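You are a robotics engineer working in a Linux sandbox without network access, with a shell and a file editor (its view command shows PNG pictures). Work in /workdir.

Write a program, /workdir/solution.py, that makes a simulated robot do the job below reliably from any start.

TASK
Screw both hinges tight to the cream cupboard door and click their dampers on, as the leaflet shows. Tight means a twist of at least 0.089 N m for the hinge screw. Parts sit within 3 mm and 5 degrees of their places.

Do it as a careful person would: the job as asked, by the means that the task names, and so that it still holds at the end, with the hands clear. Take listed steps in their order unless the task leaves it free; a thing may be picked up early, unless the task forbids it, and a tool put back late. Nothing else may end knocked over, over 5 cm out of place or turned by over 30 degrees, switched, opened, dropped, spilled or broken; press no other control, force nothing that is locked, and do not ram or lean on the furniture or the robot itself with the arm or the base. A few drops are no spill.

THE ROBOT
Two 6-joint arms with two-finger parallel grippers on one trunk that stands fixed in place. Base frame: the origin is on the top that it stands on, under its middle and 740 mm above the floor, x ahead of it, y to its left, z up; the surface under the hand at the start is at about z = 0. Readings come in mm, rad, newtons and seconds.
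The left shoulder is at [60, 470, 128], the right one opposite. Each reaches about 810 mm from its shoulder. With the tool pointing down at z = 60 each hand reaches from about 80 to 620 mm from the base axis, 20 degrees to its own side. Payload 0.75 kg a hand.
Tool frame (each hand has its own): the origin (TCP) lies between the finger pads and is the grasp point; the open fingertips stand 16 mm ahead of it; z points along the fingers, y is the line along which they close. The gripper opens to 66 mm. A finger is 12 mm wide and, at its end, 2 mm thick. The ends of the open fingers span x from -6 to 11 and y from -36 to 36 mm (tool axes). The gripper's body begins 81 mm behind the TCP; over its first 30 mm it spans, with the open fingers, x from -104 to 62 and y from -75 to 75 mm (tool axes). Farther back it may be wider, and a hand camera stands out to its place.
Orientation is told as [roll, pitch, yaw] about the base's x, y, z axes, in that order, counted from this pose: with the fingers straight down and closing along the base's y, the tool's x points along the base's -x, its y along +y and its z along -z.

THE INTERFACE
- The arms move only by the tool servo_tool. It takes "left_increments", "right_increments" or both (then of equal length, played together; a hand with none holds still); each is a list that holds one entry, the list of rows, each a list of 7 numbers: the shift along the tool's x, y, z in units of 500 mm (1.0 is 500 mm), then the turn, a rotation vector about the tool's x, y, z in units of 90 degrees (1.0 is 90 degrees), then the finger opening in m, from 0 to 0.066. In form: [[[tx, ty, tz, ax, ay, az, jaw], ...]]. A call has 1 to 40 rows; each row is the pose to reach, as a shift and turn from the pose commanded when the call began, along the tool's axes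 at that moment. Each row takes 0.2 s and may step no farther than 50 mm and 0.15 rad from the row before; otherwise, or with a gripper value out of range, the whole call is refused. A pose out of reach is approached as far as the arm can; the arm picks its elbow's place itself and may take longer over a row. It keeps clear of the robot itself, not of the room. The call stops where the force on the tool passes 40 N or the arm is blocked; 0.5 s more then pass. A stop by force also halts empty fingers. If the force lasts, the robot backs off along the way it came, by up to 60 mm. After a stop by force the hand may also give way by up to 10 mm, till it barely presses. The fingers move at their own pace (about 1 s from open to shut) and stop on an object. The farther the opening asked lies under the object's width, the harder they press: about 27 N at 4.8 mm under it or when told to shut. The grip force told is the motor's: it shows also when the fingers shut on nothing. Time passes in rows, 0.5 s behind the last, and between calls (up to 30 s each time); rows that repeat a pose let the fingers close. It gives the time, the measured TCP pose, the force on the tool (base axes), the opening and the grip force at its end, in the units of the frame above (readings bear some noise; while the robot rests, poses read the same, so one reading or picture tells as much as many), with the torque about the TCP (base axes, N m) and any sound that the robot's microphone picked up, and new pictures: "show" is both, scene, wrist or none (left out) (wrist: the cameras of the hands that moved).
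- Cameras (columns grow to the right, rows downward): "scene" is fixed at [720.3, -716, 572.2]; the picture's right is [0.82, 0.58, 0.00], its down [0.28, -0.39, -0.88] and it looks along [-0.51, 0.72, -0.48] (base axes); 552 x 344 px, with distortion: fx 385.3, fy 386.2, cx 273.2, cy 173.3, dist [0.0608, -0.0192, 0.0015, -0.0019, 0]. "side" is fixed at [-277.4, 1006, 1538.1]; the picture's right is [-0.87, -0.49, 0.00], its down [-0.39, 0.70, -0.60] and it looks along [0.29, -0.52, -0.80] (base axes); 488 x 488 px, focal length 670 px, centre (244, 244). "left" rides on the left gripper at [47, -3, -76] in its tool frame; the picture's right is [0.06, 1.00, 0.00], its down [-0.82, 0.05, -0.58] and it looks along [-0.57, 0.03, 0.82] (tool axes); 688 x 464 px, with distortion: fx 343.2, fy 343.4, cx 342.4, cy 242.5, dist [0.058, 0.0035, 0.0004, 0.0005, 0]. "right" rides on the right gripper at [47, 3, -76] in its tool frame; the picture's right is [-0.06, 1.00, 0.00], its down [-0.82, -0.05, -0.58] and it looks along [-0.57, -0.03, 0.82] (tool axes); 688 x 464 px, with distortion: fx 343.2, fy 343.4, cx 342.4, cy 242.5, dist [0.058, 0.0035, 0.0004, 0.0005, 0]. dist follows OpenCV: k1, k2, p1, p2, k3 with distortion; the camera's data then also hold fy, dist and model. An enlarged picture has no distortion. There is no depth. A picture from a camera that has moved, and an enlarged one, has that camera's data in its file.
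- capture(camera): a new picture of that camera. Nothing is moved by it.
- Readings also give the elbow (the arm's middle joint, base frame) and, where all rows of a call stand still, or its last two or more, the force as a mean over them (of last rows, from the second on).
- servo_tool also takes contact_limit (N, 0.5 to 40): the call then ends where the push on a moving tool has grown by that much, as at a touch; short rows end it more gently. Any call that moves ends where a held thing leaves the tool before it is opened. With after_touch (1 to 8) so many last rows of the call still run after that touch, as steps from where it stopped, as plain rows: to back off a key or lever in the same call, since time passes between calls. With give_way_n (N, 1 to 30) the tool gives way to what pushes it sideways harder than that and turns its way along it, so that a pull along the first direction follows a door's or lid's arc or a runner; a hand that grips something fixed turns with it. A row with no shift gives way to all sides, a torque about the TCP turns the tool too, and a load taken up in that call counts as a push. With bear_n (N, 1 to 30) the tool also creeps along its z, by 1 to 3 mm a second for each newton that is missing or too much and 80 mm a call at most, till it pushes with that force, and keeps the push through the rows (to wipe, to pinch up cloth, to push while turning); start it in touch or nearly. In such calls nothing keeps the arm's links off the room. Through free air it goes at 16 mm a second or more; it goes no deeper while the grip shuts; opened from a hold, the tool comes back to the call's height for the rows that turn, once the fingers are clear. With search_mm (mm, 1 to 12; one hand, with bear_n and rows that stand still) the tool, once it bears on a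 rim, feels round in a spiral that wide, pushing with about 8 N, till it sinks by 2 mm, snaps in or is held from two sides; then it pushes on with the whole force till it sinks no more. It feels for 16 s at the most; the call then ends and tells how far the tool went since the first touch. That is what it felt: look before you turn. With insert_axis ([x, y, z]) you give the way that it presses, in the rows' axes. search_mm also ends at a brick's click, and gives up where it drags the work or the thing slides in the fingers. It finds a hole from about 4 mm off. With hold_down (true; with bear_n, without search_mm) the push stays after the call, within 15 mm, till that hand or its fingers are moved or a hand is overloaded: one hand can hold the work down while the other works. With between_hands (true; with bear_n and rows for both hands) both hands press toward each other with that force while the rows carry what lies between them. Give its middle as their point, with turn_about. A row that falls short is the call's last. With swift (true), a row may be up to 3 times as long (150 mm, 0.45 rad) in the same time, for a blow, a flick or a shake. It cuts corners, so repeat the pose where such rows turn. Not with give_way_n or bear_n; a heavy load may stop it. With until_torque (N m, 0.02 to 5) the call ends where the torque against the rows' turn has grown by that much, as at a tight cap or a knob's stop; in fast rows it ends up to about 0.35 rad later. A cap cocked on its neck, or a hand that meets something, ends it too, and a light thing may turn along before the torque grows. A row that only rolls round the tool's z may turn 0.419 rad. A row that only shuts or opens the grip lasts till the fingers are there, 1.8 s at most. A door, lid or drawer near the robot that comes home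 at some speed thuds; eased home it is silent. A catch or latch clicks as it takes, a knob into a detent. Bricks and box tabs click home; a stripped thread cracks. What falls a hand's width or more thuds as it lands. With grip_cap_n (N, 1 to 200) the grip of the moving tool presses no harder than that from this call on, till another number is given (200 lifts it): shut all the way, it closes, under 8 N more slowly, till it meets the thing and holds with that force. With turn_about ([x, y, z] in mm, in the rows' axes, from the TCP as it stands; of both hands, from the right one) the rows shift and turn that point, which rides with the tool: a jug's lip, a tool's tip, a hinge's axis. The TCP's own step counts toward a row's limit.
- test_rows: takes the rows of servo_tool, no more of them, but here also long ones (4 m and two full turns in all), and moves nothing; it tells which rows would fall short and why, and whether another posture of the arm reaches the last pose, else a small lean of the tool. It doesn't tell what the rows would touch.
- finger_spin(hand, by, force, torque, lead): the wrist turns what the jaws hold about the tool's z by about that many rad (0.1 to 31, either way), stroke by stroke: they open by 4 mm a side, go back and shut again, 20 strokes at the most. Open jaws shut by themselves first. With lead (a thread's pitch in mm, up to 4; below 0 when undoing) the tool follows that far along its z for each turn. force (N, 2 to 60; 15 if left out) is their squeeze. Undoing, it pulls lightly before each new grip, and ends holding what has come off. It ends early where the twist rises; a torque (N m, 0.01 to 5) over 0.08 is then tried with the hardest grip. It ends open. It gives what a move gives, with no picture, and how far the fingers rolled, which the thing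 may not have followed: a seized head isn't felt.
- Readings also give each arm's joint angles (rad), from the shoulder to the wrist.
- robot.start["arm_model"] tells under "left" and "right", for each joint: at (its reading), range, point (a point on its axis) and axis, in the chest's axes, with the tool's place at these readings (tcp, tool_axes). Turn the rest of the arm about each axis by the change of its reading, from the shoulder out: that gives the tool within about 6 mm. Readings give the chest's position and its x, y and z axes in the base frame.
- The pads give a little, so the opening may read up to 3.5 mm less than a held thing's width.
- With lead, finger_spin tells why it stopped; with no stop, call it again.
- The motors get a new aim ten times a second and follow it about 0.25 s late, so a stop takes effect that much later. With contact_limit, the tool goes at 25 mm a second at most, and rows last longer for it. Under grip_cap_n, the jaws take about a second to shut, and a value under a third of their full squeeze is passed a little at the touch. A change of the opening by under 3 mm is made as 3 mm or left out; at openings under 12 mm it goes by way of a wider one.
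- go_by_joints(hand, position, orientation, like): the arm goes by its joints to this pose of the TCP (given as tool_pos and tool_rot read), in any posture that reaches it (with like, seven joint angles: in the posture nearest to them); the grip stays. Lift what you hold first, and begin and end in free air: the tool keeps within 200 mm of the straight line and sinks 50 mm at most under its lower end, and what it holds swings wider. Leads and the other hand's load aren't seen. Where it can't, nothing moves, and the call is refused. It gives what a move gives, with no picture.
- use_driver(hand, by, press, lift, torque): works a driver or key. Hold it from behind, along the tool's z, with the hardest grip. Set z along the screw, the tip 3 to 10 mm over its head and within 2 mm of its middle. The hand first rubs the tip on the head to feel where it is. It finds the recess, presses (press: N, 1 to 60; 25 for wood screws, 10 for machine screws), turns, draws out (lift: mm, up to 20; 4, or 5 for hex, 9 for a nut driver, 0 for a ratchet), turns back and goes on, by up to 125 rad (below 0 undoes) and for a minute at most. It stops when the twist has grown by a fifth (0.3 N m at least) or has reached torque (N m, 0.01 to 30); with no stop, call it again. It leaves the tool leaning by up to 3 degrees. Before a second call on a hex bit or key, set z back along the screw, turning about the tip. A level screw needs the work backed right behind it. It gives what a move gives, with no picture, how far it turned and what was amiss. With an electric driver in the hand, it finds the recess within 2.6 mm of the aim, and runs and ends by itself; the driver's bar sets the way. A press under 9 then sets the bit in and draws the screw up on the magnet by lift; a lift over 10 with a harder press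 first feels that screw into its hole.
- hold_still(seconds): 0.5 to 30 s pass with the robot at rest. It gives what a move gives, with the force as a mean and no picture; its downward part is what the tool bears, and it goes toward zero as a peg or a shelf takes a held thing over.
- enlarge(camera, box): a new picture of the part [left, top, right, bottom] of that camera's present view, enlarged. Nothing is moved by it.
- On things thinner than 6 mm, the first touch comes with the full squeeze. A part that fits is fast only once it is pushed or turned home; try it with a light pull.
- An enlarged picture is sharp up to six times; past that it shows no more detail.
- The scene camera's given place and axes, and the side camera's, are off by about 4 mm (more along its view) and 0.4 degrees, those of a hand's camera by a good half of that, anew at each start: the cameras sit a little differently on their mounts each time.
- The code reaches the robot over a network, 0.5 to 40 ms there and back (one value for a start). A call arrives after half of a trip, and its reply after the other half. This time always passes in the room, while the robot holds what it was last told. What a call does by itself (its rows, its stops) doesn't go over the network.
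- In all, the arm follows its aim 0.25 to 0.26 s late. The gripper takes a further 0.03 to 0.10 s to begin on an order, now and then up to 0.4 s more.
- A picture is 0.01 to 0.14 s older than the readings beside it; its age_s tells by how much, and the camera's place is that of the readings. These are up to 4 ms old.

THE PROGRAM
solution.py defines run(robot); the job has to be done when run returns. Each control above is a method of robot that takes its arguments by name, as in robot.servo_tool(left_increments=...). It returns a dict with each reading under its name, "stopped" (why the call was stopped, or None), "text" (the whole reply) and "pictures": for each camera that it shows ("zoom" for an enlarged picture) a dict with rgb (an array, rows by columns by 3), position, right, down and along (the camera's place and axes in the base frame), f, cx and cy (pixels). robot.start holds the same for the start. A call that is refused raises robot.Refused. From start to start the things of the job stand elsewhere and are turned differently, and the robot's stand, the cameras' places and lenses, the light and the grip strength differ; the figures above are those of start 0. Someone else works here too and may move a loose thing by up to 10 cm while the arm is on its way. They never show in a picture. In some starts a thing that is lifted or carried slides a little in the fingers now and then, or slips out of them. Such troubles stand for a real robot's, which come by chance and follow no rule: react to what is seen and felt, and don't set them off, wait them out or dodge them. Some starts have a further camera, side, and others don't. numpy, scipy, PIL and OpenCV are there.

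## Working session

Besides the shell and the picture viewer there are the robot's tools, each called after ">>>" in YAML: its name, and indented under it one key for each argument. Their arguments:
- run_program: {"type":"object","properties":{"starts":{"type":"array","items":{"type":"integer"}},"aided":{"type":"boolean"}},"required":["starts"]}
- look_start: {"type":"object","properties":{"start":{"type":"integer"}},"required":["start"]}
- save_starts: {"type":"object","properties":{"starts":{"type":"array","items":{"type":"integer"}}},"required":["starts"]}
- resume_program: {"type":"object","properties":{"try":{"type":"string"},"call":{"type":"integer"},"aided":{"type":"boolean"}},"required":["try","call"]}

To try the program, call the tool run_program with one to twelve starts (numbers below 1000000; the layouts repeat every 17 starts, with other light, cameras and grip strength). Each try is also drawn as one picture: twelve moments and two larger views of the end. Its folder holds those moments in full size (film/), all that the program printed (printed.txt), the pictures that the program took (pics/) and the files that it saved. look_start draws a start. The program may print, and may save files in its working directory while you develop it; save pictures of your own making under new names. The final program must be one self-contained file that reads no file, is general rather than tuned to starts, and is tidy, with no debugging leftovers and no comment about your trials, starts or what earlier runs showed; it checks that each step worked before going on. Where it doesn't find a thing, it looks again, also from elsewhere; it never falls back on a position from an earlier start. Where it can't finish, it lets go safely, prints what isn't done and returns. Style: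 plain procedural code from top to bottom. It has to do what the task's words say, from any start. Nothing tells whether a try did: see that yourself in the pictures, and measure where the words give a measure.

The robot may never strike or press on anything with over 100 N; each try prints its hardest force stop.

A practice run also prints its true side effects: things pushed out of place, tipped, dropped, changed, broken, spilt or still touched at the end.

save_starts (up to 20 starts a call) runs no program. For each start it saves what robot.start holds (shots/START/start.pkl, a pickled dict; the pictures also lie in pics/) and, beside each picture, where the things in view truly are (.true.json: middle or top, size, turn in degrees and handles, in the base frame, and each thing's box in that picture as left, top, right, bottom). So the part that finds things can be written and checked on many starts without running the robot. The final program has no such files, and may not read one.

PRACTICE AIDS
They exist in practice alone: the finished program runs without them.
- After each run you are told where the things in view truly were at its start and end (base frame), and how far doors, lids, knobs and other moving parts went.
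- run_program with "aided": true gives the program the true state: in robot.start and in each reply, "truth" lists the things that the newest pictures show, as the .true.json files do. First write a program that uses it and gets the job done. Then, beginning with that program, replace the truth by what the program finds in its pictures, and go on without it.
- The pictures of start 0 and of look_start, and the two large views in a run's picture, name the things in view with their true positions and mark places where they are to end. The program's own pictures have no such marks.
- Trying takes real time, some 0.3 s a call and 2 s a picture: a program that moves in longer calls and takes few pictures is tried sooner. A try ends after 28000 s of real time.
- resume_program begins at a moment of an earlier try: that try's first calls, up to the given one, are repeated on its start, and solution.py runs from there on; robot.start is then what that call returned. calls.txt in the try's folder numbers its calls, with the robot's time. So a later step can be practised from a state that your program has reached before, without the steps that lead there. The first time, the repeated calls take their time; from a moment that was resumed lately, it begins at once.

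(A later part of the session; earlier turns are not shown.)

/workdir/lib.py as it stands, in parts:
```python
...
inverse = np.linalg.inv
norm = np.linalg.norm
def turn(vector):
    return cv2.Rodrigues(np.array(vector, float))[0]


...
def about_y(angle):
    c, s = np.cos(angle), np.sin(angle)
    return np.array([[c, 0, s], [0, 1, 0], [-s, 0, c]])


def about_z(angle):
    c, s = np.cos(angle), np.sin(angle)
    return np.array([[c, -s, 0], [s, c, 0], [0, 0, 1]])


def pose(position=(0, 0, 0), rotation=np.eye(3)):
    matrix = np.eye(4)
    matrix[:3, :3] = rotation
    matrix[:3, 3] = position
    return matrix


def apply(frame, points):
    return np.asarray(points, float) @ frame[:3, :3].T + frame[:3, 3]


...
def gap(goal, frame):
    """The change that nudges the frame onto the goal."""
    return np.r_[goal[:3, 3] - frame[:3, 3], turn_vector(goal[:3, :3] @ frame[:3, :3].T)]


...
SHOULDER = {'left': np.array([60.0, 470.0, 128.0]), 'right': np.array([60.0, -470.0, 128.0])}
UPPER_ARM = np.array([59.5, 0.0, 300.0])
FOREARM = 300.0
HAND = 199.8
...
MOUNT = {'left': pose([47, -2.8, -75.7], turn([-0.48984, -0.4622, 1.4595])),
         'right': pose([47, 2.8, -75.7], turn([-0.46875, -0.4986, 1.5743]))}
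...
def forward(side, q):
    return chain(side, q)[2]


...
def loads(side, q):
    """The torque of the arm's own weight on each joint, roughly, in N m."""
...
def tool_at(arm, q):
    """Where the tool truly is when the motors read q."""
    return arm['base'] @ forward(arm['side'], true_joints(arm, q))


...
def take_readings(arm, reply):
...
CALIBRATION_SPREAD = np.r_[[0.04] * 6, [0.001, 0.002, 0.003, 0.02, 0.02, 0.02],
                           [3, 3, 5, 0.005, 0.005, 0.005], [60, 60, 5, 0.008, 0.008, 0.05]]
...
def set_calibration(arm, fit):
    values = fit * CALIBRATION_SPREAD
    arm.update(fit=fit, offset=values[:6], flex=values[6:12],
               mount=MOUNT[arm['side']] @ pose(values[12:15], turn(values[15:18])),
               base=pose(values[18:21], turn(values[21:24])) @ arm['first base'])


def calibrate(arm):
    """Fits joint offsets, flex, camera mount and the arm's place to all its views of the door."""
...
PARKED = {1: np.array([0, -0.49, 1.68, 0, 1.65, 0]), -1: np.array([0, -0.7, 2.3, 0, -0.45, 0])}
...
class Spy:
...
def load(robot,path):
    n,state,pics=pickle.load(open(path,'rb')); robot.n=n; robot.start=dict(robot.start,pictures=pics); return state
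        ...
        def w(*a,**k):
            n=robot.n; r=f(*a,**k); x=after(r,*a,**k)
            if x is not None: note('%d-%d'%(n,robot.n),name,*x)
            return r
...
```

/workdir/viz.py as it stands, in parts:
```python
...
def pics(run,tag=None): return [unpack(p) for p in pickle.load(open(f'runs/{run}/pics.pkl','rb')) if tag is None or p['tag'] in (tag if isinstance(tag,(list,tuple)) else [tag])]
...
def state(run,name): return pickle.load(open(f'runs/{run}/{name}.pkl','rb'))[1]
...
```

View /workdir/v/a.png

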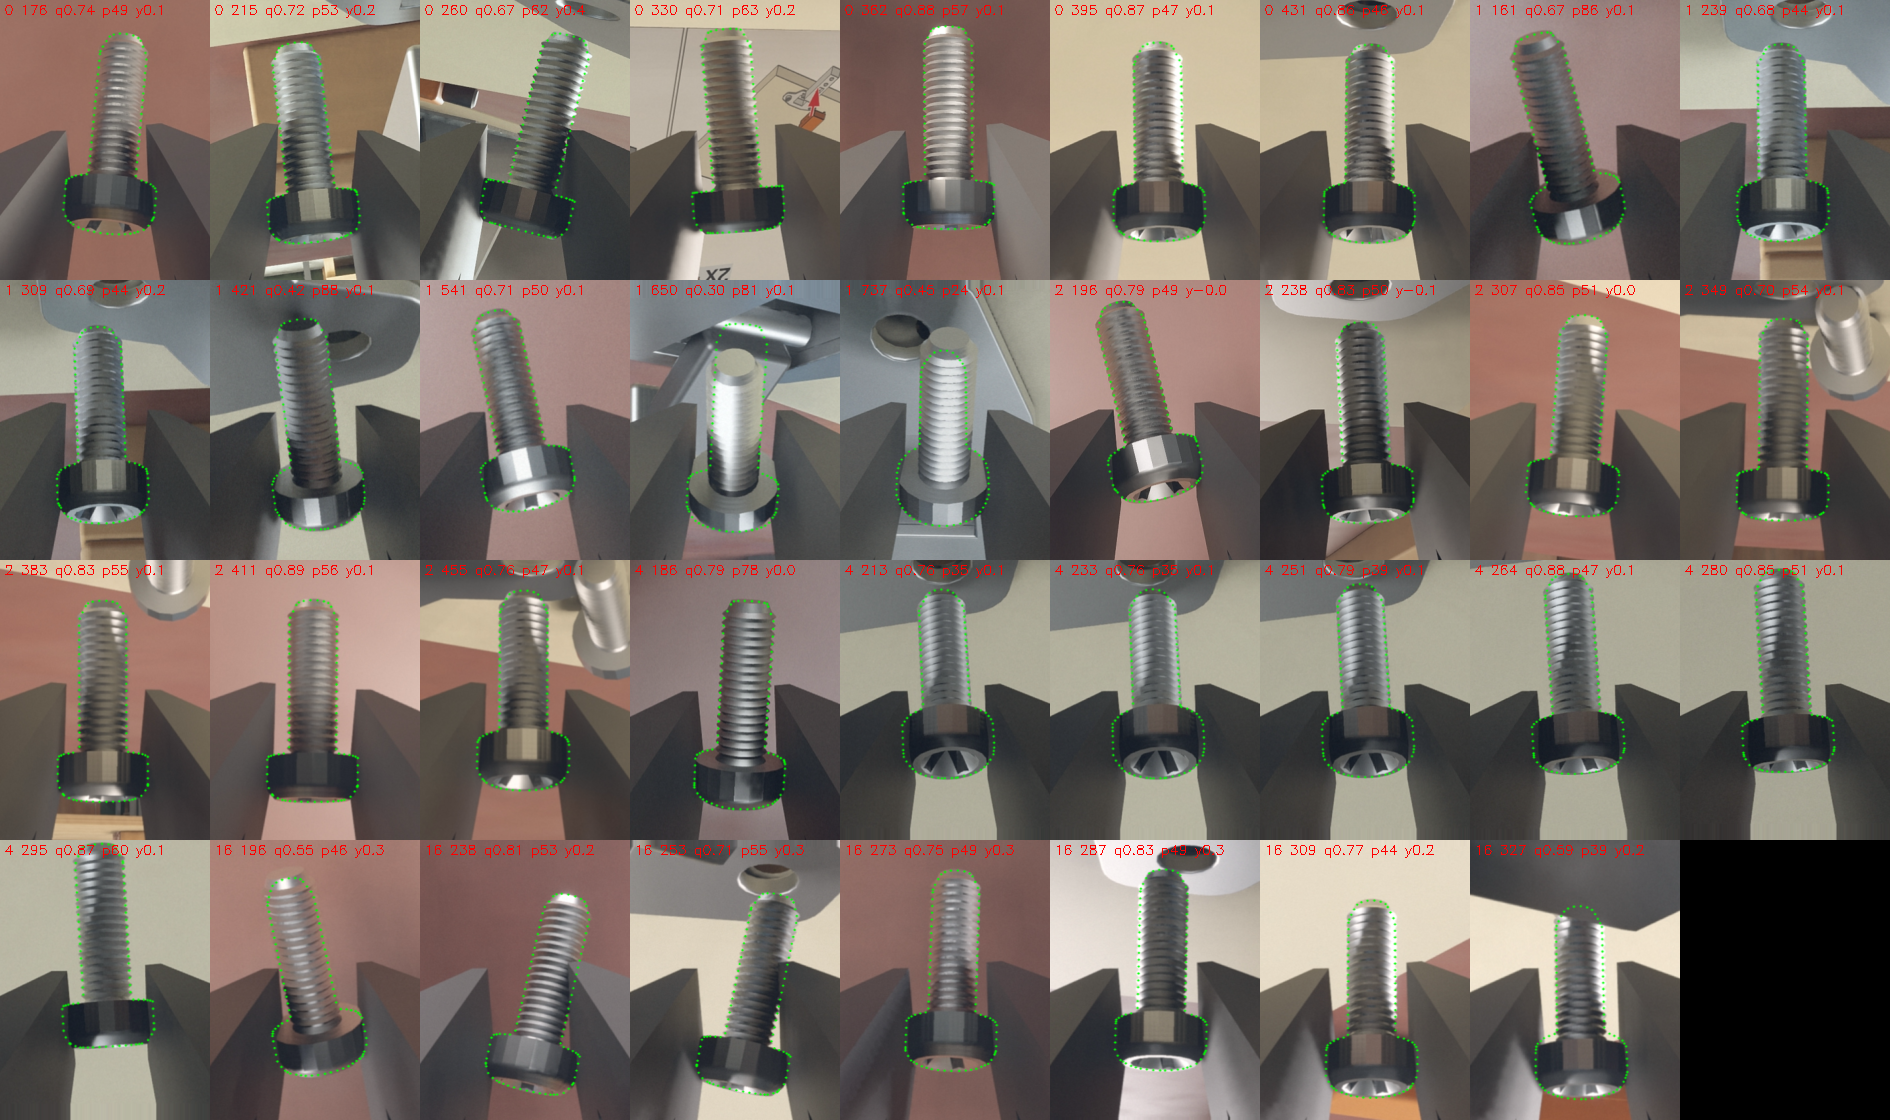

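```bash
cd /workdir && cat > t2.py <<'E'
from viz import *
import collections
D=collections.defaultdict(list)
for s in (0,1,2,4,16):
    for p in pickle.load(open(f'runs/041_start{s}/pics.pkl','rb')):
        for name,q,F,F0 in p.get('fits',[]): D[name,p['tag']].append(q)
for k,v in D.items(): print(k,np.sort(v).round(2) if len(v)<60 else np.histogram(v,np.arange(0,1.01,0.05))[0])
for s in (0,1,2,4,16):
    j=state(f'041_start{s}','cal')
    for a in j['arms'].values(): print(s,a['side'],'flex',a['flex']*1000,'off',a['offset']*1000,'mount',gap(a['mount'],MOUNT[a['side']])[:3])
E
python3 t2.py; sed -n 110,249p src/c_door.py
```

```text
('hinge_model', 'inspect') [0.72 0.72 0.72 0.72 0.74 0.75 0.75 0.76 0.76 0.79]
('hinge_model', 'pick') [0.66 0.7  0.73 0.74 0.74 0.75 0.76 0.76 0.76 0.78 0.78 0.78 0.79]
('hinge_model', 'check_grip') [0.43 0.45 0.45 0.49 0.5  0.51 0.52 0.52 0.52 0.52 0.54 0.55 0.56 0.57 0.58 0.59 0.61 0.62 0.65 0.66 0.67 0.68 0.69 0.69 0.7  0.7  0.71 0.71 0.72 0.72 0.72 0.72 0.73 0.73 0.74 0.75 0.76 0.76 0.78
 0.78]
('hinge_model', 'fitted') [0.66 0.67 0.68 0.68 0.69 0.69 0.7  0.7  0.71 0.74]
('screw_model', 'inspect') [ 1  6 11  4 17 14  5  4  3  2  3  8 10  4  1  0  0  0  0  0]
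('screw_model', 'pick') [ 0  6  1 11  5  2  2  1  3  2  5 11  9  2  2  0  0  0  0  0]
('screw_model', 'check_grip') [ 0  0  1  1  0  6  8 16 27 23 28 33 27 43 34 27  6  4  0  0]
('started_model', 'fitted') [0.06 0.59 0.59 0.6  0.66 0.72 0.72]
0 left flex [ 0.    0.02  0.32  1.95 -0.76  7.99] off [ -1.35   2.72  -6.48  14.58 -33.87  -4.79] mount [ 1.66 -2.28 -4.38]
0 right flex [-0.    0.13 -0.2  -1.89 -1.49 10.1 ] off [ 16.13 -10.88   0.15 -86.11 -24.45 -40.75] mount [-1.67  1.39  1.94]
1 left flex [ 0.    0.25 -0.08 -1.53 -2.62  3.06] off [ 16.2  -13.49   3.47 -81.62  15.28 -20.96] mount [ 1.27  0.55 -0.51]
1 right flex [ 0.    0.22 -0.68 -1.61  1.83 -2.01] off [-8.79 -1.12  0.89 47.86 25.1  -7.04] mount [-4.06 -1.04  1.55]
2 left flex [ 0.    0.02 -0.05 -0.76  0.73 -2.11] off [ -2.48 -11.48   3.91  21.97  -5.03  44.86] mount [-1.56  0.31  1.13]
2 right flex [-0.   -0.09 -1.36 -2.62  1.88 -1.24] off [ -7.35   1.22   4.37  34.86 -48.19  13.13] mount [-3.6  -1.7   2.35]
4 left flex [ 0.    0.13 -0.01 -1.09  0.4   7.39] off [  8.32  -7.48  -6.23 -32.    28.88  38.22] mount [-2.91 -1.35 -0.85]
4 right flex [ 0.    0.   -0.91 -2.62 -1.04 -6.63] off [ 10.18   2.7    5.08 -50.35   9.17  24.67] mount [-1.24  0.02  4.81]
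16 left flex [ 0.    0.02 -0.6  -0.14  1.24  6.48] off [  2.72  -6.12   2.36 -13.82 -14.11 -25.94] mount [ 2.72 -0.52 -3.44]
16 right flex [  0.    -0.03  -3.53   1.88  -2.96 -26.21] off [  9.33  -3.57  15.09 -47.46  67.73  46.53] mount [ 0.24  0.26 -2.8 ]
def door_edges():
    """Points on the rim of the door's top face, with normals that point away from the cream."""
    parts = [outline(rectangle(-DOOR_HALF[0], DOOR_HALF[0], -DOOR_HALF[1], DOOR_HALF[1]), DOOR_TOP, 6.5)]
    for bore in BORES:
        points, outward = ring(bore, BORE_RADIUS, 28)
        parts.append((points, -outward))
    return np.vstack([p for p, _ in parts]), np.vstack([n for _, n in parts])


def edge_normals(picture, points, normals, tangents, camera=None):
    """The pixels of edge points and the edges' normals in the picture."""
    pixels = project(picture, points, camera)
    along = project(picture, points + 0.3 * tangents, camera) - pixels
    across = np.stack([along[..., 1], -along[..., 0]], -1) / (norm(along, axis=-1)[..., None] + 1e-9)
    side = ((project(picture, points + 0.3 * normals, camera) - pixels) * across).sum(-1)
    return pixels, across * np.where(side < 0, -1, 1)[..., None]


def peaks(strength, offsets):
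    """For each row the offset of its highest value, finer than the sampling, and that value."""
    best = np.clip(strength.argmax(1), 1, len(offsets) - 2)
    a, b, c = (strength[np.arange(len(best)), best + k] for k in (-1, 0, 1))
    fine = np.clip(0.5 * (a - c) / np.minimum(a - 2 * b + c, -1e-6), -1, 1)
    return offsets[best] + fine * (offsets[1] - offsets[0]), b


def find_pilots(picture, camera, green, cream):
    """Which pilot holes show as dark dots near their expected pixels, and where."""
    found, pixels = [], []
    for i, expected in enumerate(project(picture, PILOTS, camera)):
        radius = picture['f'] * 2.3 / max((PILOTS[i] - camera[:3, 3]) @ camera[:3, 2], 30)
        half = int(2 * radius + 7)
        x, y = expected.round().astype(int) - half
        patch = green[max(y, 0):max(y + 2 * half + 1, 0), max(x, 0):max(x + 2 * half + 1, 0)]
        if patch.shape != (2 * half + 1, 2 * half + 1):
            continue
        labels, count = ndimage.label(patch < 0.8 * cream)
        for label in range(1, count + 1):
            dot = labels == label
            if dot.sum() != dot[1:-1, 1:-1].sum() or dot.sum() > 12 * radius ** 2 + 20:
                continue
            dot = ndimage.binary_dilation(dot, iterations=2)
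            around = np.median(patch[ndimage.binary_dilation(dot) & ~dot])
            weights = np.clip(around - patch, 0, 0.5 * around) * dot + 1e-9
            centre = np.array(ndimage.center_of_mass(weights))[::-1] + (x, y)
            if norm(centre - expected) < 4:
                found.append(i)
                pixels.append(centre)
    return found, np.array(pixels).reshape(-1, 2)


def swing_onto_door(picture, green, cream, points, normals):
    """Turns the camera till the door's rim lies between cream and table."""
    rgb, camera = picture['rgb'].astype(np.float32), picture['pose']
    red = (rgb[..., 0] > 1.2 * rgb[..., 2]) & (green < 0.8 * cream)
    for width, step, count in ((7.5, 0.044, 3), (3.75, 0.017, 2)):
        inner, outer = blurred(green > 0.85 * cream, width / 3), blurred(red, width / 3)
        span = np.arange(-count, count + 1) * step
        cameras = [camera @ pose(rotation=turn(v)) for v in grid(span, span, span)]
        camera = max(cameras, key=lambda c: (sample(inner, project(picture, points - normals * width, c))
                                             * sample(outer, project(picture, points + normals * width, c))).sum())
    return camera


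def locate_camera(picture, rough):
    """The camera's pose from the door's rim, bores and pilot holes, with its weights; None if it is unsure."""
    green, camera = blurred(picture['rgb'][..., 1], 0.7), picture['pose']
    points, normals = door_edges()
    tangents, on_bore = np.cross(normals, UP), cdist(points, BORES).min(1) < BORE_RADIUS + 1
    face = project(picture, grid(np.linspace(-80, 100, 8), np.linspace(-150, 150, 8), [DOOR_TOP]))
    face = face[sample(picture['free'], face) > 0.5]
    if len(face) < 6:
        return None
    cream = np.percentile(sample(green, face), 80)
    if rough:
        camera = swing_onto_door(picture, green, cream, points, normals)
    for reach in (16, 12, 8, 5, 3, 2)[0 if rough else 2:]:
        pixels, across = edge_normals(picture, points, normals, tangents, camera)
        offsets = np.arange(-reach - 3, reach + 3.01, 0.5)
        profile = sample(green, pixels[:, None] + offsets[:, None] * across[:, None])
        inside = np.c_[np.repeat(profile[:, :1], 3, 1), profile[:, :-7]] > 0.8 * cream
        drop = (profile[:, :-4] - profile[:, 4:]) * inside * (1 - 0.3 * abs(offsets[2:-2]) / (reach + 3))
        offset, strength = peaks(drop, offsets[2:-2])
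        seen = pixels + offset[:, None] * across
        beyond = sample(picture['rgb'], seen + 3 * across).astype(float)
        side_face = ((project(picture, points * [1, 1, 0], camera) - pixels) * across).sum(1)
        usable = (sample(picture['free'], seen) > 0.9) & (on_bore | (reach > 8) | (side_face < 0.5) | (side_face > reach + 2))
        good = usable & (strength > 0.08 * cream) & (abs(offset) < reach) & (on_bore | (beyond[:, 0] > 1.15 * beyond[:, 2]))
        if good.sum() < 40:
            return None
        pilots, dots = find_pilots(picture, camera, green, cream) if reach < 6 else ([], np.zeros((0, 2)))

        def errors(change):
            moved = nudged(camera, change * [1, 1, 1, 0.01, 0.01, 0.01])
            return np.r_[((project(picture, points[good], moved) - seen[good]) * across[good]).sum(1),
                         2 * (project(picture, PILOTS[pilots], moved) - dots).ravel(), 0.003 * change]

        fit = least_squares(errors, np.zeros(6), loss='cauchy', f_scale=reach / 5, max_nfev=12)
        camera = nudged(camera, fit.x * [1, 1, 1, 0.01, 0.01, 0.01])
    if np.median(abs(fit.fun)) > 0.35 or np.sum(on_bore & good & (abs(offset) < 1)) < 0.4 * np.sum(on_bore & usable):
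        return None
    information = fit.jac.T @ fit.jac / 0.4 ** 2
    spread = np.linalg.inv(information) + np.diag([0.1, 0.1, 0.1, 0.06, 0.06, 0.06]) ** 2
    return camera, np.linalg.cholesky(np.linalg.inv(spread)).T * [1, 1, 1, 100, 100, 100]


def set_calibration(arm, fit):
    values = fit * CALIBRATION_SPREAD
    arm.update(fit=fit, offset=values[:6], flex=values[6:12],
               mount=MOUNT[arm['side']] @ pose(values[12:15], turn(values[15:18])),
               base=pose(values[18:21], turn(values[21:24])) @ arm['first base'])


def calibrate(arm):
    """Fits joint offsets, flex, camera mount and the arm's place to all its views of the door."""
    def errors(fit):
        set_calibration(arm, fit)
        return np.concatenate([fit] + [weights @ gap(tool_at(arm, q) @ arm['mount'], camera)
                                       for q, camera, weights in arm['views']])

    fit = least_squares(errors, arm['fit'], loss='soft_l1' if len(arm['views']) < 8 else 'cauchy', f_scale=2.0, max_nfev=10, ftol=1e-3)
    set_calibration(arm, fit.x)
    return np.median(abs(fit.fun[24:]))


def find_door(picture):
    """The door's rough pose, from the largest cream patch of about its size; None without one."""
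    cells = grid(np.arange(200, 680, 3), np.arange(-400, 400, 3), [DOOR_TOP]).reshape(160, -1, 3)
    pixels = project(picture, cells)
    rgb = sample(picture['rgb'], pixels).astype(np.float32)
    bright = np.percentile(rgb[..., 1][rgb[..., 1] > 0], 93)
    cream = (rgb[..., 1] > 0.75 * bright) & (rgb[..., 1] > 0.88 * rgb[..., 0]) & (rgb[..., 2] < 0.97 * rgb[..., 1])
    hidden = sample(picture['free'], pixels) < 0.5
    votes = np.where(hidden, 0, np.where(cream, 1, -1)).astype(np.float32)
    size = (2 * DOOR_HALF[::-1] / 3).astype(int)
    score = cv2.blur(votes, tuple(size), borderType=cv2.BORDER_CONSTANT)
    best = np.unravel_index(score.argmax(), score.shape)
    return pose(cells[best] * [1, 1, 0]) if score.max() > 0.25 else None
```

```bash
cd /workdir && cat > t2.py <<'E'
from viz import *
import lib
def res(a,views):
    out=[]
    for q,cam,W in views:
        c=tool_at(a,q)@a['mount']; P=np.array([[-100,0,18.]])
        hit=cam[:3,3]+cam[:3,2]*(18-cam[2,3])/cam[2,2]
        e=apply(c@inverse(cam),hit)-hit; e-=cam[:3,2]*(e@cam[:3,2])
        out.append((norm(e),norm(W@gap(c,cam))))
    return np.array(out)
base=lib.CALIBRATION_SPREAD.copy()
for s in (0,1,2,4,16):
    j=state(f'041_start{s}','cal')
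    for a in j['arms'].values():
        V=a['views']; line='%d %s '%(s,a['side'][0])
        if s in (1,16): r=res(a,V); print(r[:,0].round(1),r[:,1].round(0))
        for k in (1,0.05):
            lib.CALIBRATION_SPREAD[6:12]=base[6:12]*k; E=[]
            for i in range(len(V)-9,len(V),2):
                b=dict(a,views=V[:i]+V[i+1:],fit=a['fit'].copy()); b['fit'][6:12]=0; calibrate(b); calibrate(b); E.append(res(b,[V[i]])[0,0])
            line+=' k%.2f %s'%(k,np.array(E).round(1))
        print(line)
E
python3 t2.py; sed -n 1,75p src/f_survey.py
```

```text
0 l  k1.00 [0.1 0.4 0.2 0.3 0.2] k0.05 [0.1 0.4 0.2 0.2 0.2]
0 r  k1.00 [0.4 0.2 0.3 0.1 0.9] k0.05 [0.2 0.2 0.2 0.1 0.8]
[1.1 0.6 0.7 0.5 0.5 1.5 1.  0.4 0.2 0.2 0.5 0.3 0.2 0.3 1. ] [ 4.  2.  2.  2.  2. 16. 27.  2.  1.  2.  9.  2.  1.  1.  6.]
1 l  k1.00 [0.9 0.4 0.6 0.5 1.2] k0.05 [1.  0.5 0.6 0.3 1.1]
[0.6 0.7 0.1 2.3 0.4 0.2 0.1 0.2 1.7 0.2 0.3 1.8 0.7 0.2 1.5] [5. 4. 2. 3. 2. 1. 2. 3. 5. 2. 2. 4. 4. 2. 5.]
1 r  k1.00 [0.1 2.1 0.5 0.9 1.4] k0.05 [0.2 1.9 0.5 0.9 1.4]
2 l  k1.00 [0.5 0.2 0.7 0.3 0.2] k0.05 [0.6 0.1 0.6 0.3 0.3]
2 r  k1.00 [0.1 0.5 0.3 0.2 0.4] k0.05 [0.1 0.4 0.2 0.3 0.3]
4 l  k1.00 [0.1 0.7 0.5 0.7 0.3] k0.05 [0.1 0.5 0.5 0.5 0.4]
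4 r  k1.00 [0.3 0.4 0.2 0.4 0.5] k0.05 [0.4 0.4 0.4 0.3 0.3]
[0.1 0.6 0.1 0.2 0.6 0.3 0.2 0.4 0.3 0.1 0.6 0.3 0.3 0.2 1.5] [2. 2. 1. 1. 2. 2. 1. 2. 2. 1. 3. 2. 2. 1. 4.]
16 l  k1.00 [0.4 0.5 0.7 0.4 1.6] k0.05 [0.4 0.5 0.7 0.4 1.5]
[0.9 2.4 0.5 2.6 0.7 2.4 0.4 0.9 0.5 0.7 0.7 0.2 0.2 1.  2.9] [3. 4. 2. 6. 3. 5. 4. 8. 3. 4. 5. 4. 4. 6. 9.]
16 r  k1.00 [0.9 1.  1.  0.6 3.7] k0.05 [1.2 1.6 1.1 0.7 3.8]
# ---------------------------------------------------------------- getting to know the arms and the bench

SPARSE = (slice(2, None, 5), slice(2, None, 5))
COLOUR_HEIGHTS = {'metal': 5.0, 'orange': 12.0, 'green': 170.0, 'yellow': 150.0}


def chroma(picture):
    """For each pixel how much redder than green and how much greener than blue it is."""
    red, green, blue = np.log(blurred(picture['rgb'], 0.9) + 6).transpose(2, 0, 1)
    return np.dstack([red - green, green - blue])


def in_view(robot, arm, tool, points):
    """Which points the camera sees past the open fingers with the tool at this pose."""
    camera = tool @ arm['mount']
    pixels = project(robot.start['pictures'][arm['side']], points, camera)
    return ((points - camera[:3, 3]) @ camera[:3, 2] > 40) & (sample(arm['open view'], pixels) > 0.5)


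def view_door(robot, arm):
    """Adds the present view of the door to the arm's calibration."""
    picture = look(robot, arm)
    found = locate_camera(picture, len(arm['views']) < 4)
    if found is not None:
        arm['views'].append((arm['q'], *found))
        calibrate(arm)
        face = project(picture, grid(np.linspace(-70, 100, 12), np.linspace(-150, 150, 12), [DOOR_TOP]), found[0])
        arm['creams'].append(np.median(sample(chroma(picture), face[sample(picture['free'], face) > 0.5]), axis=0))


def calibrate_arm(robot, job, arm, count, distances, steepest):
    """Looks at the door from postures that differ as much as they can."""
    random, rim, tools = job['random'], door_edges()[0], []
    for _ in range(2500):
        target = np.array([random.uniform(-130, 0), random.uniform(-130, 130), DOOR_TOP])
        rotation = leaned(*random.uniform(-np.pi, np.pi, 2), random.uniform(0, steepest))
        tools.append(aimed(arm, target, rotation, random.uniform(*distances), random.uniform(0.1, 0.7)))
    tools = (tool for tool in tools if tool[2, 3] > 70 and in_view(robot, arm, tool, BORES).any()
             and in_view(robot, arm, tool, rim).mean() > 0.45)
    choices, visited = list(itertools.islice(viewpoints(job, arm, tools), 120)), [view[0] for view in arm['views']]
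    wanted = len(arm['views']) + count
    for _ in range(2 * count):
        if not choices or len(arm['views']) >= wanted:
            break
        novelty = [min([norm((q - old) * [3, 2, 1.5, 1.5, 1.5, 0.5]) for old in visited] + [9]) - 0.1 * effort(arm, q)
                   for q in choices]
        visited.append(choices.pop(np.argmax(novelty)))
        if travel(robot, job, arm, visited[-1]):
            view_door(robot, arm)


def meet_door(robot, job):
    """Finds the door, which sets the work frame, and gets a first calibration of both arms from high up."""
    arms = list(job['arms'].values())
    for arm in arms:
        arm['open view'] = dress(robot.start['pictures'][arm['side']], arm)['free']
        swing(robot, arm, [lifted(arm, arm['q'], max(330 - tool_now(arm)[2, 3], 15))])
        synchronise(robot, arm)
        swing(robot, arm, [PARKED[1]])
    for arm in arms:
        for waist in -np.sign(SHOULDER[arm['side']][1]) * np.array([1.0, 0.7, 1.3]):
            place = SHOULDER[arm['side']] * [1, 1, 0] + level(waist) * 410 + UP * 330
            swing(robot, arm, [joints_for(arm, pose(place, attitude(0.8 * waist, -0.05)))])
            door = find_door(look(robot, arm))
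            if door is not None:
                break
        swing(robot, arm, [PARKED[1]])
        if door is None:
            return False
        arm['first base'] = inverse(door)
    for arm in arms:
        arm['base'] = arm['first base']
    for arm in arms:
        calibrate_arm(robot, job, arm, 6, (380, 520), 0.7)
        park(robot, job, arm)
```

```bash
cd /workdir && cat > t2.py <<'E'
from viz import *
import lib
def ways(run,side,views):
    L=pickle.load(open(f'runs/{run}/log.pkl','rb')); a=dict(side=side,heard=''); Q=[]; W=[]; w=np.zeros(6)
    for k,nm,args,r in L:
        if 'left_tool_pos' in r:
            take_readings(a,r)
            if Q: d=a['q']-Q[-1]; w=np.where(abs(d)>0.01,np.sign(d),w)
            Q.append(a['q']); W.append(w)
    Q=np.array(Q); return [W[np.argmin(norm(Q-v[0],axis=1))] for v in views]
B={'none':lambda s,q,w:np.zeros(6),'flex':lambda s,q,w:loads(s,q)*[0,.15,.3,2,2,2],'tanh.02':lambda s,q,w:np.tanh(loads(s,q)/0.02),'tanh.15':lambda s,q,w:np.tanh(loads(s,q)/0.15),'way':lambda s,q,w:w,'gain':lambda s,q,w:q-PARKED[1],
   'mix':lambda s,q,w:np.where(abs(loads(s,q))>0.1,np.sign(loads(s,q)),-w)}
for s in (0,1,2,4,16):
    run=f'041_start{s}'; j=state(run,'cal')
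    for a in j['arms'].values():
        V=a['views']; W=ways(run,a['side'],V); line='%2d %s '%(s,a['side'][0])
        for name,b in B.items():
            X=[b(a['side'],v[0],w) for v,w in zip(V,W)]
            def err(fit):
                f=fit.copy(); f[6:12]=0; set_calibration(a,f)
                return np.concatenate([fit]+[w@gap(a['base']@forward(a['side'],q+a['offset']+0.008*fit[6:12]*x)@a['mount'],c) for (q,c,w),x in zip(V,X)])
            f0=a['fit'].copy(); f0[6:12]=0
            r=least_squares(err,f0,loss='soft_l1',f_scale=2.,max_nfev=15); line+=' %s %.0f'%(name,r.cost)
            if name in('way','tanh.02') and s in(1,16): line+=str((r.x[6:12]*8).round(1))
        print(line)
E
python3 t2.py
```

```text
 0 l  none 28 flex 25 tanh.02 25 tanh.15 24 way 24 gain 25 mix 22
 0 r  none 111 flex 106 tanh.02 109 tanh.15 108 way 102 gain 102 mix 110
 1 l  none 184 flex 179 tanh.02 181[ 0.  -0.4  0.  -0.6 -0.7  0.3] tanh.15 179 way 180[-0.2  0.1  0.2  0.1  0.4 -0.1] gain 175 mix 178
 1 r  none 69 flex 64 tanh.02 68[-0.   0.1 -0.1 -0.3  0.3 -0.2] tanh.15 68 way 64[-0.2 -0.  -0.4  0.2 -0.1 -0.3] gain 57 mix 66
 2 l  none 40 flex 39 tanh.02 40 tanh.15 39 way 38 gain 38 mix 39
 2 r  none 65 flex 62 tanh.02 63 tanh.15 64 way 60 gain 64 mix 61
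 4 l  none 39 flex 37 tanh.02 34 tanh.15 36 way 37 gain 34 mix 37
 4 r  none 48 flex 44 tanh.02 46 tanh.15 45 way 42 gain 45 mix 45
16 l  none 34 flex 33 tanh.02 33[-0.  -0.2  0.  -0.2 -0.1  0.3] tanh.15 33 way 29[ 0.2 -0.1 -0.2  0.3  0.2  0.4] gain 32 mix 32
16 r  none 150 flex 124 tanh.02 139[-0.  -0.2  0.1  0.2 -1.4 -1.4] tanh.15 140 way 116[ 0.9  0.   0.4 -0.4  0.8 -0.8] gain 136 mix 119
```

```bash
cd /workdir && cat > t2.py <<'E'
from viz import *
import lib
def fk(side,q,g):
    # g: 6 x 6 small transforms before each joint
    T=pose(SHOULDER[side]); 
    seq=[(pose(),about_z(q[0])),(pose(),about_y(q[1])),(pose(UPPER_ARM),about_y(q[2])),(pose(),about_z(q[3])),(pose([0,0,FOREARM]),about_y(q[4])),(pose(),about_z(q[5]))]
    for (A,R),d in zip(seq,g): T=T@A@pose(d[:3],turn(d[3:]))@pose(rotation=R)
    return T@pose([0,0,HAND])
for s,side in ((16,'right'),(1,'right'),(1,'left'),(0,'right'),(4,'left')):
    j=state(f'041_start{s}','cal'); a=j['arms'][side]; V=a['views']
    if s==16:
        for q,c,w in V: print(q,gap(tool_at(a,q)@a['mount'],c)*[1,1,1,1e3,1e3,1e3],c[2,3].round())
    for name,sp,wide in (('none',[0]*6,1),('wide',[0]*6,5),('len',[2,2,2,0,0,0],1),('tilt',[0,0,0,.01,.01,.01],1)):
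        def err(x):
            f=x[:24].copy()*wide; f[6:12]=0; set_calibration(a,f); g=x[24:].reshape(6,6)*sp
            return np.concatenate([x]+[w@gap(a['base']@fk(side,q+a['offset'],g)@a['mount'],c) for (q,c,w) in V])
        f0=np.r_[a['fit'].copy(),np.zeros(36)]; f0[6:12]=0; keep=a['fit'].copy()
        r=least_squares(err,f0/wide,loss='soft_l1',f_scale=2.,max_nfev=10); print(s,side,name,'%.0f'%r.cost,end=' ')
        if name in('len','tilt') and s==16: print((r.x[24:].reshape(6,6)*sp*[1,1,1,1e3,1e3,1e3])[:,slice(0,3) if name=='len' else slice(3,6)].round(1).tolist())
        if name=='wide': print((r.x[:24]*wide).round(1))
        set_calibration(a,keep)
    print()
E
python3 t2.py
```

```text
[ 0.66 -0.4   1.73  0.15  1.64 -0.6 ] [-0.61 -0.69 -1.89  1.53 -2.46  0.24] 373.0
[ 1.74  0.46  0.75 -0.68  1.77  1.31] [-0.18  0.05  0.06  2.3  -1.07 -1.95] 357.0
[0.99 0.42 0.56 0.35 1.87 1.89] [-0.23 -0.05 -0.02  0.76  0.24  0.44] 444.0
[ 0.33  0.4   0.74  0.51  1.94 -2.21] [ 0.97  0.06  0.16 -0.7   5.57  0.89] 381.0
[ 1.18  0.31  0.8  -0.11  1.51 -2.82] [-0.55 -0.12 -0.1   1.81 -0.82 -0.11] 446.0
[ 1.44 -0.36  1.54 -0.37  1.76  0.28] [-0.9  -0.51 -2.23  3.34 -6.41  0.43] 422.0
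[ 1.04  0.08  2.15 -0.56  0.31  1.71] [ 0.4   0.03  0.12 -0.64  0.55 -1.71] 122.0
[ 1.03  0.13  1.9  -0.36  0.4  -2.92] [ 0.54  0.07  0.05 -1.74 -1.37 -3.83] 221.0
[ 1.48  0.05  2.   -0.84  0.93 -1.56] [-0.22  0.01  0.04  0.08  1.32 -1.04] 231.0
[ 1.33  0.3   1.48 -0.46  1.06  2.87] [ 0.06  0.    0.25  1.13  3.18 -0.15] 234.0
[1.03 0.47 1.35 0.27 1.03 0.31] [-0.5  -0.04 -0.78  3.34 -1.23  0.78] 176.0
[ 1.26  0.9   0.63 -0.44  1.86 -0.23] [ 0.21 -0.01  0.09 -0.3   0.69  2.97] 196.0
[ 0.72  0.67  0.79 -0.02  1.53 -2.14] [ 0.66  0.6  -0.12 -1.86  1.37  2.15] 246.0
[ 0.65  0.4   1.53  0.43  1.15 -1.62] [-0.05  0.22  0.26 -2.52  3.38  2.6 ] 144.0
[ 0.79 -0.18  2.2   0.38  0.34 -1.52] [-0.12 -0.15  0.48 -4.17 -0.47 -5.52] 197.0
16 right none 153 16 right wide 149 [ 0.2 -0.1  0.1 -1.2  1.7  1.2  0.   0.   0.  -0.   0.  -0.   0.1  0.5 -0.6 -0.2  0.1  0.2  0.1  1.  -0.4 -0.1  0.9  0.1]
16 right len 139 [[0.0, -0.0, -0.0], [0.0, 0.1, -0.0], [0.1, 0.1, -0.1], [-0.0, 0.1, -0.1], [-0.2, 0.2, -0.1], [-0.0, 0.2, -0.0]]
16 right tilt 152 [[-0.0, -0.1, 0.0], [0.1, -0.1, 0.0], [0.5, -0.5, -0.1], [0.0, -0.5, -0.0], [-0.2, -0.1, -0.0], [-0.4, -0.1, -0.0]]

1 right none 69 1 right wide 68 [-0.2  0.  -0.   1.2  0.6 -0.2  0.   0.  -0.  -0.   0.  -0.  -0.3  0.8  0.8  0.  -0.2 -0.1  0.4 -0.   0.1  0.2  0.1 -0.1]
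1 right len 55 1 right tilt 62 
1 left none 184 1 left wide 181 [ 0.4 -0.2  0.  -2.   0.4 -0.5 -0.   0.   0.   0.   0.   0.   0.2 -0.3 -0.1 -0.3 -0.1 -0.2  0.6  0.2 -0.1 -0.7  1.1  0.2]
1 left len 166 1 left tilt 178 
0 right none 111 0 right wide 106 [ 0.4 -0.2 -0.  -2.2 -0.6 -1.   0.   0.  -0.   0.   0.   0.   0.5 -0.   0.6 -0.1  0.4  0.1 -0.7 -0.  -1.3 -0.7  1.2  0.3]
0 right len 98 0 right tilt 105 
4 left none 39 4 left wide 37 [ 0.2 -0.1 -0.2 -0.8  0.7  0.9 -0.  -0.  -0.   0.   0.  -0.  -0.5  0.9  0.2 -0.3 -0.5 -0.2  0.4  0.1 -0.8  0.   1.1  0. ]
4 left len 30 4 left tilt 36 
```

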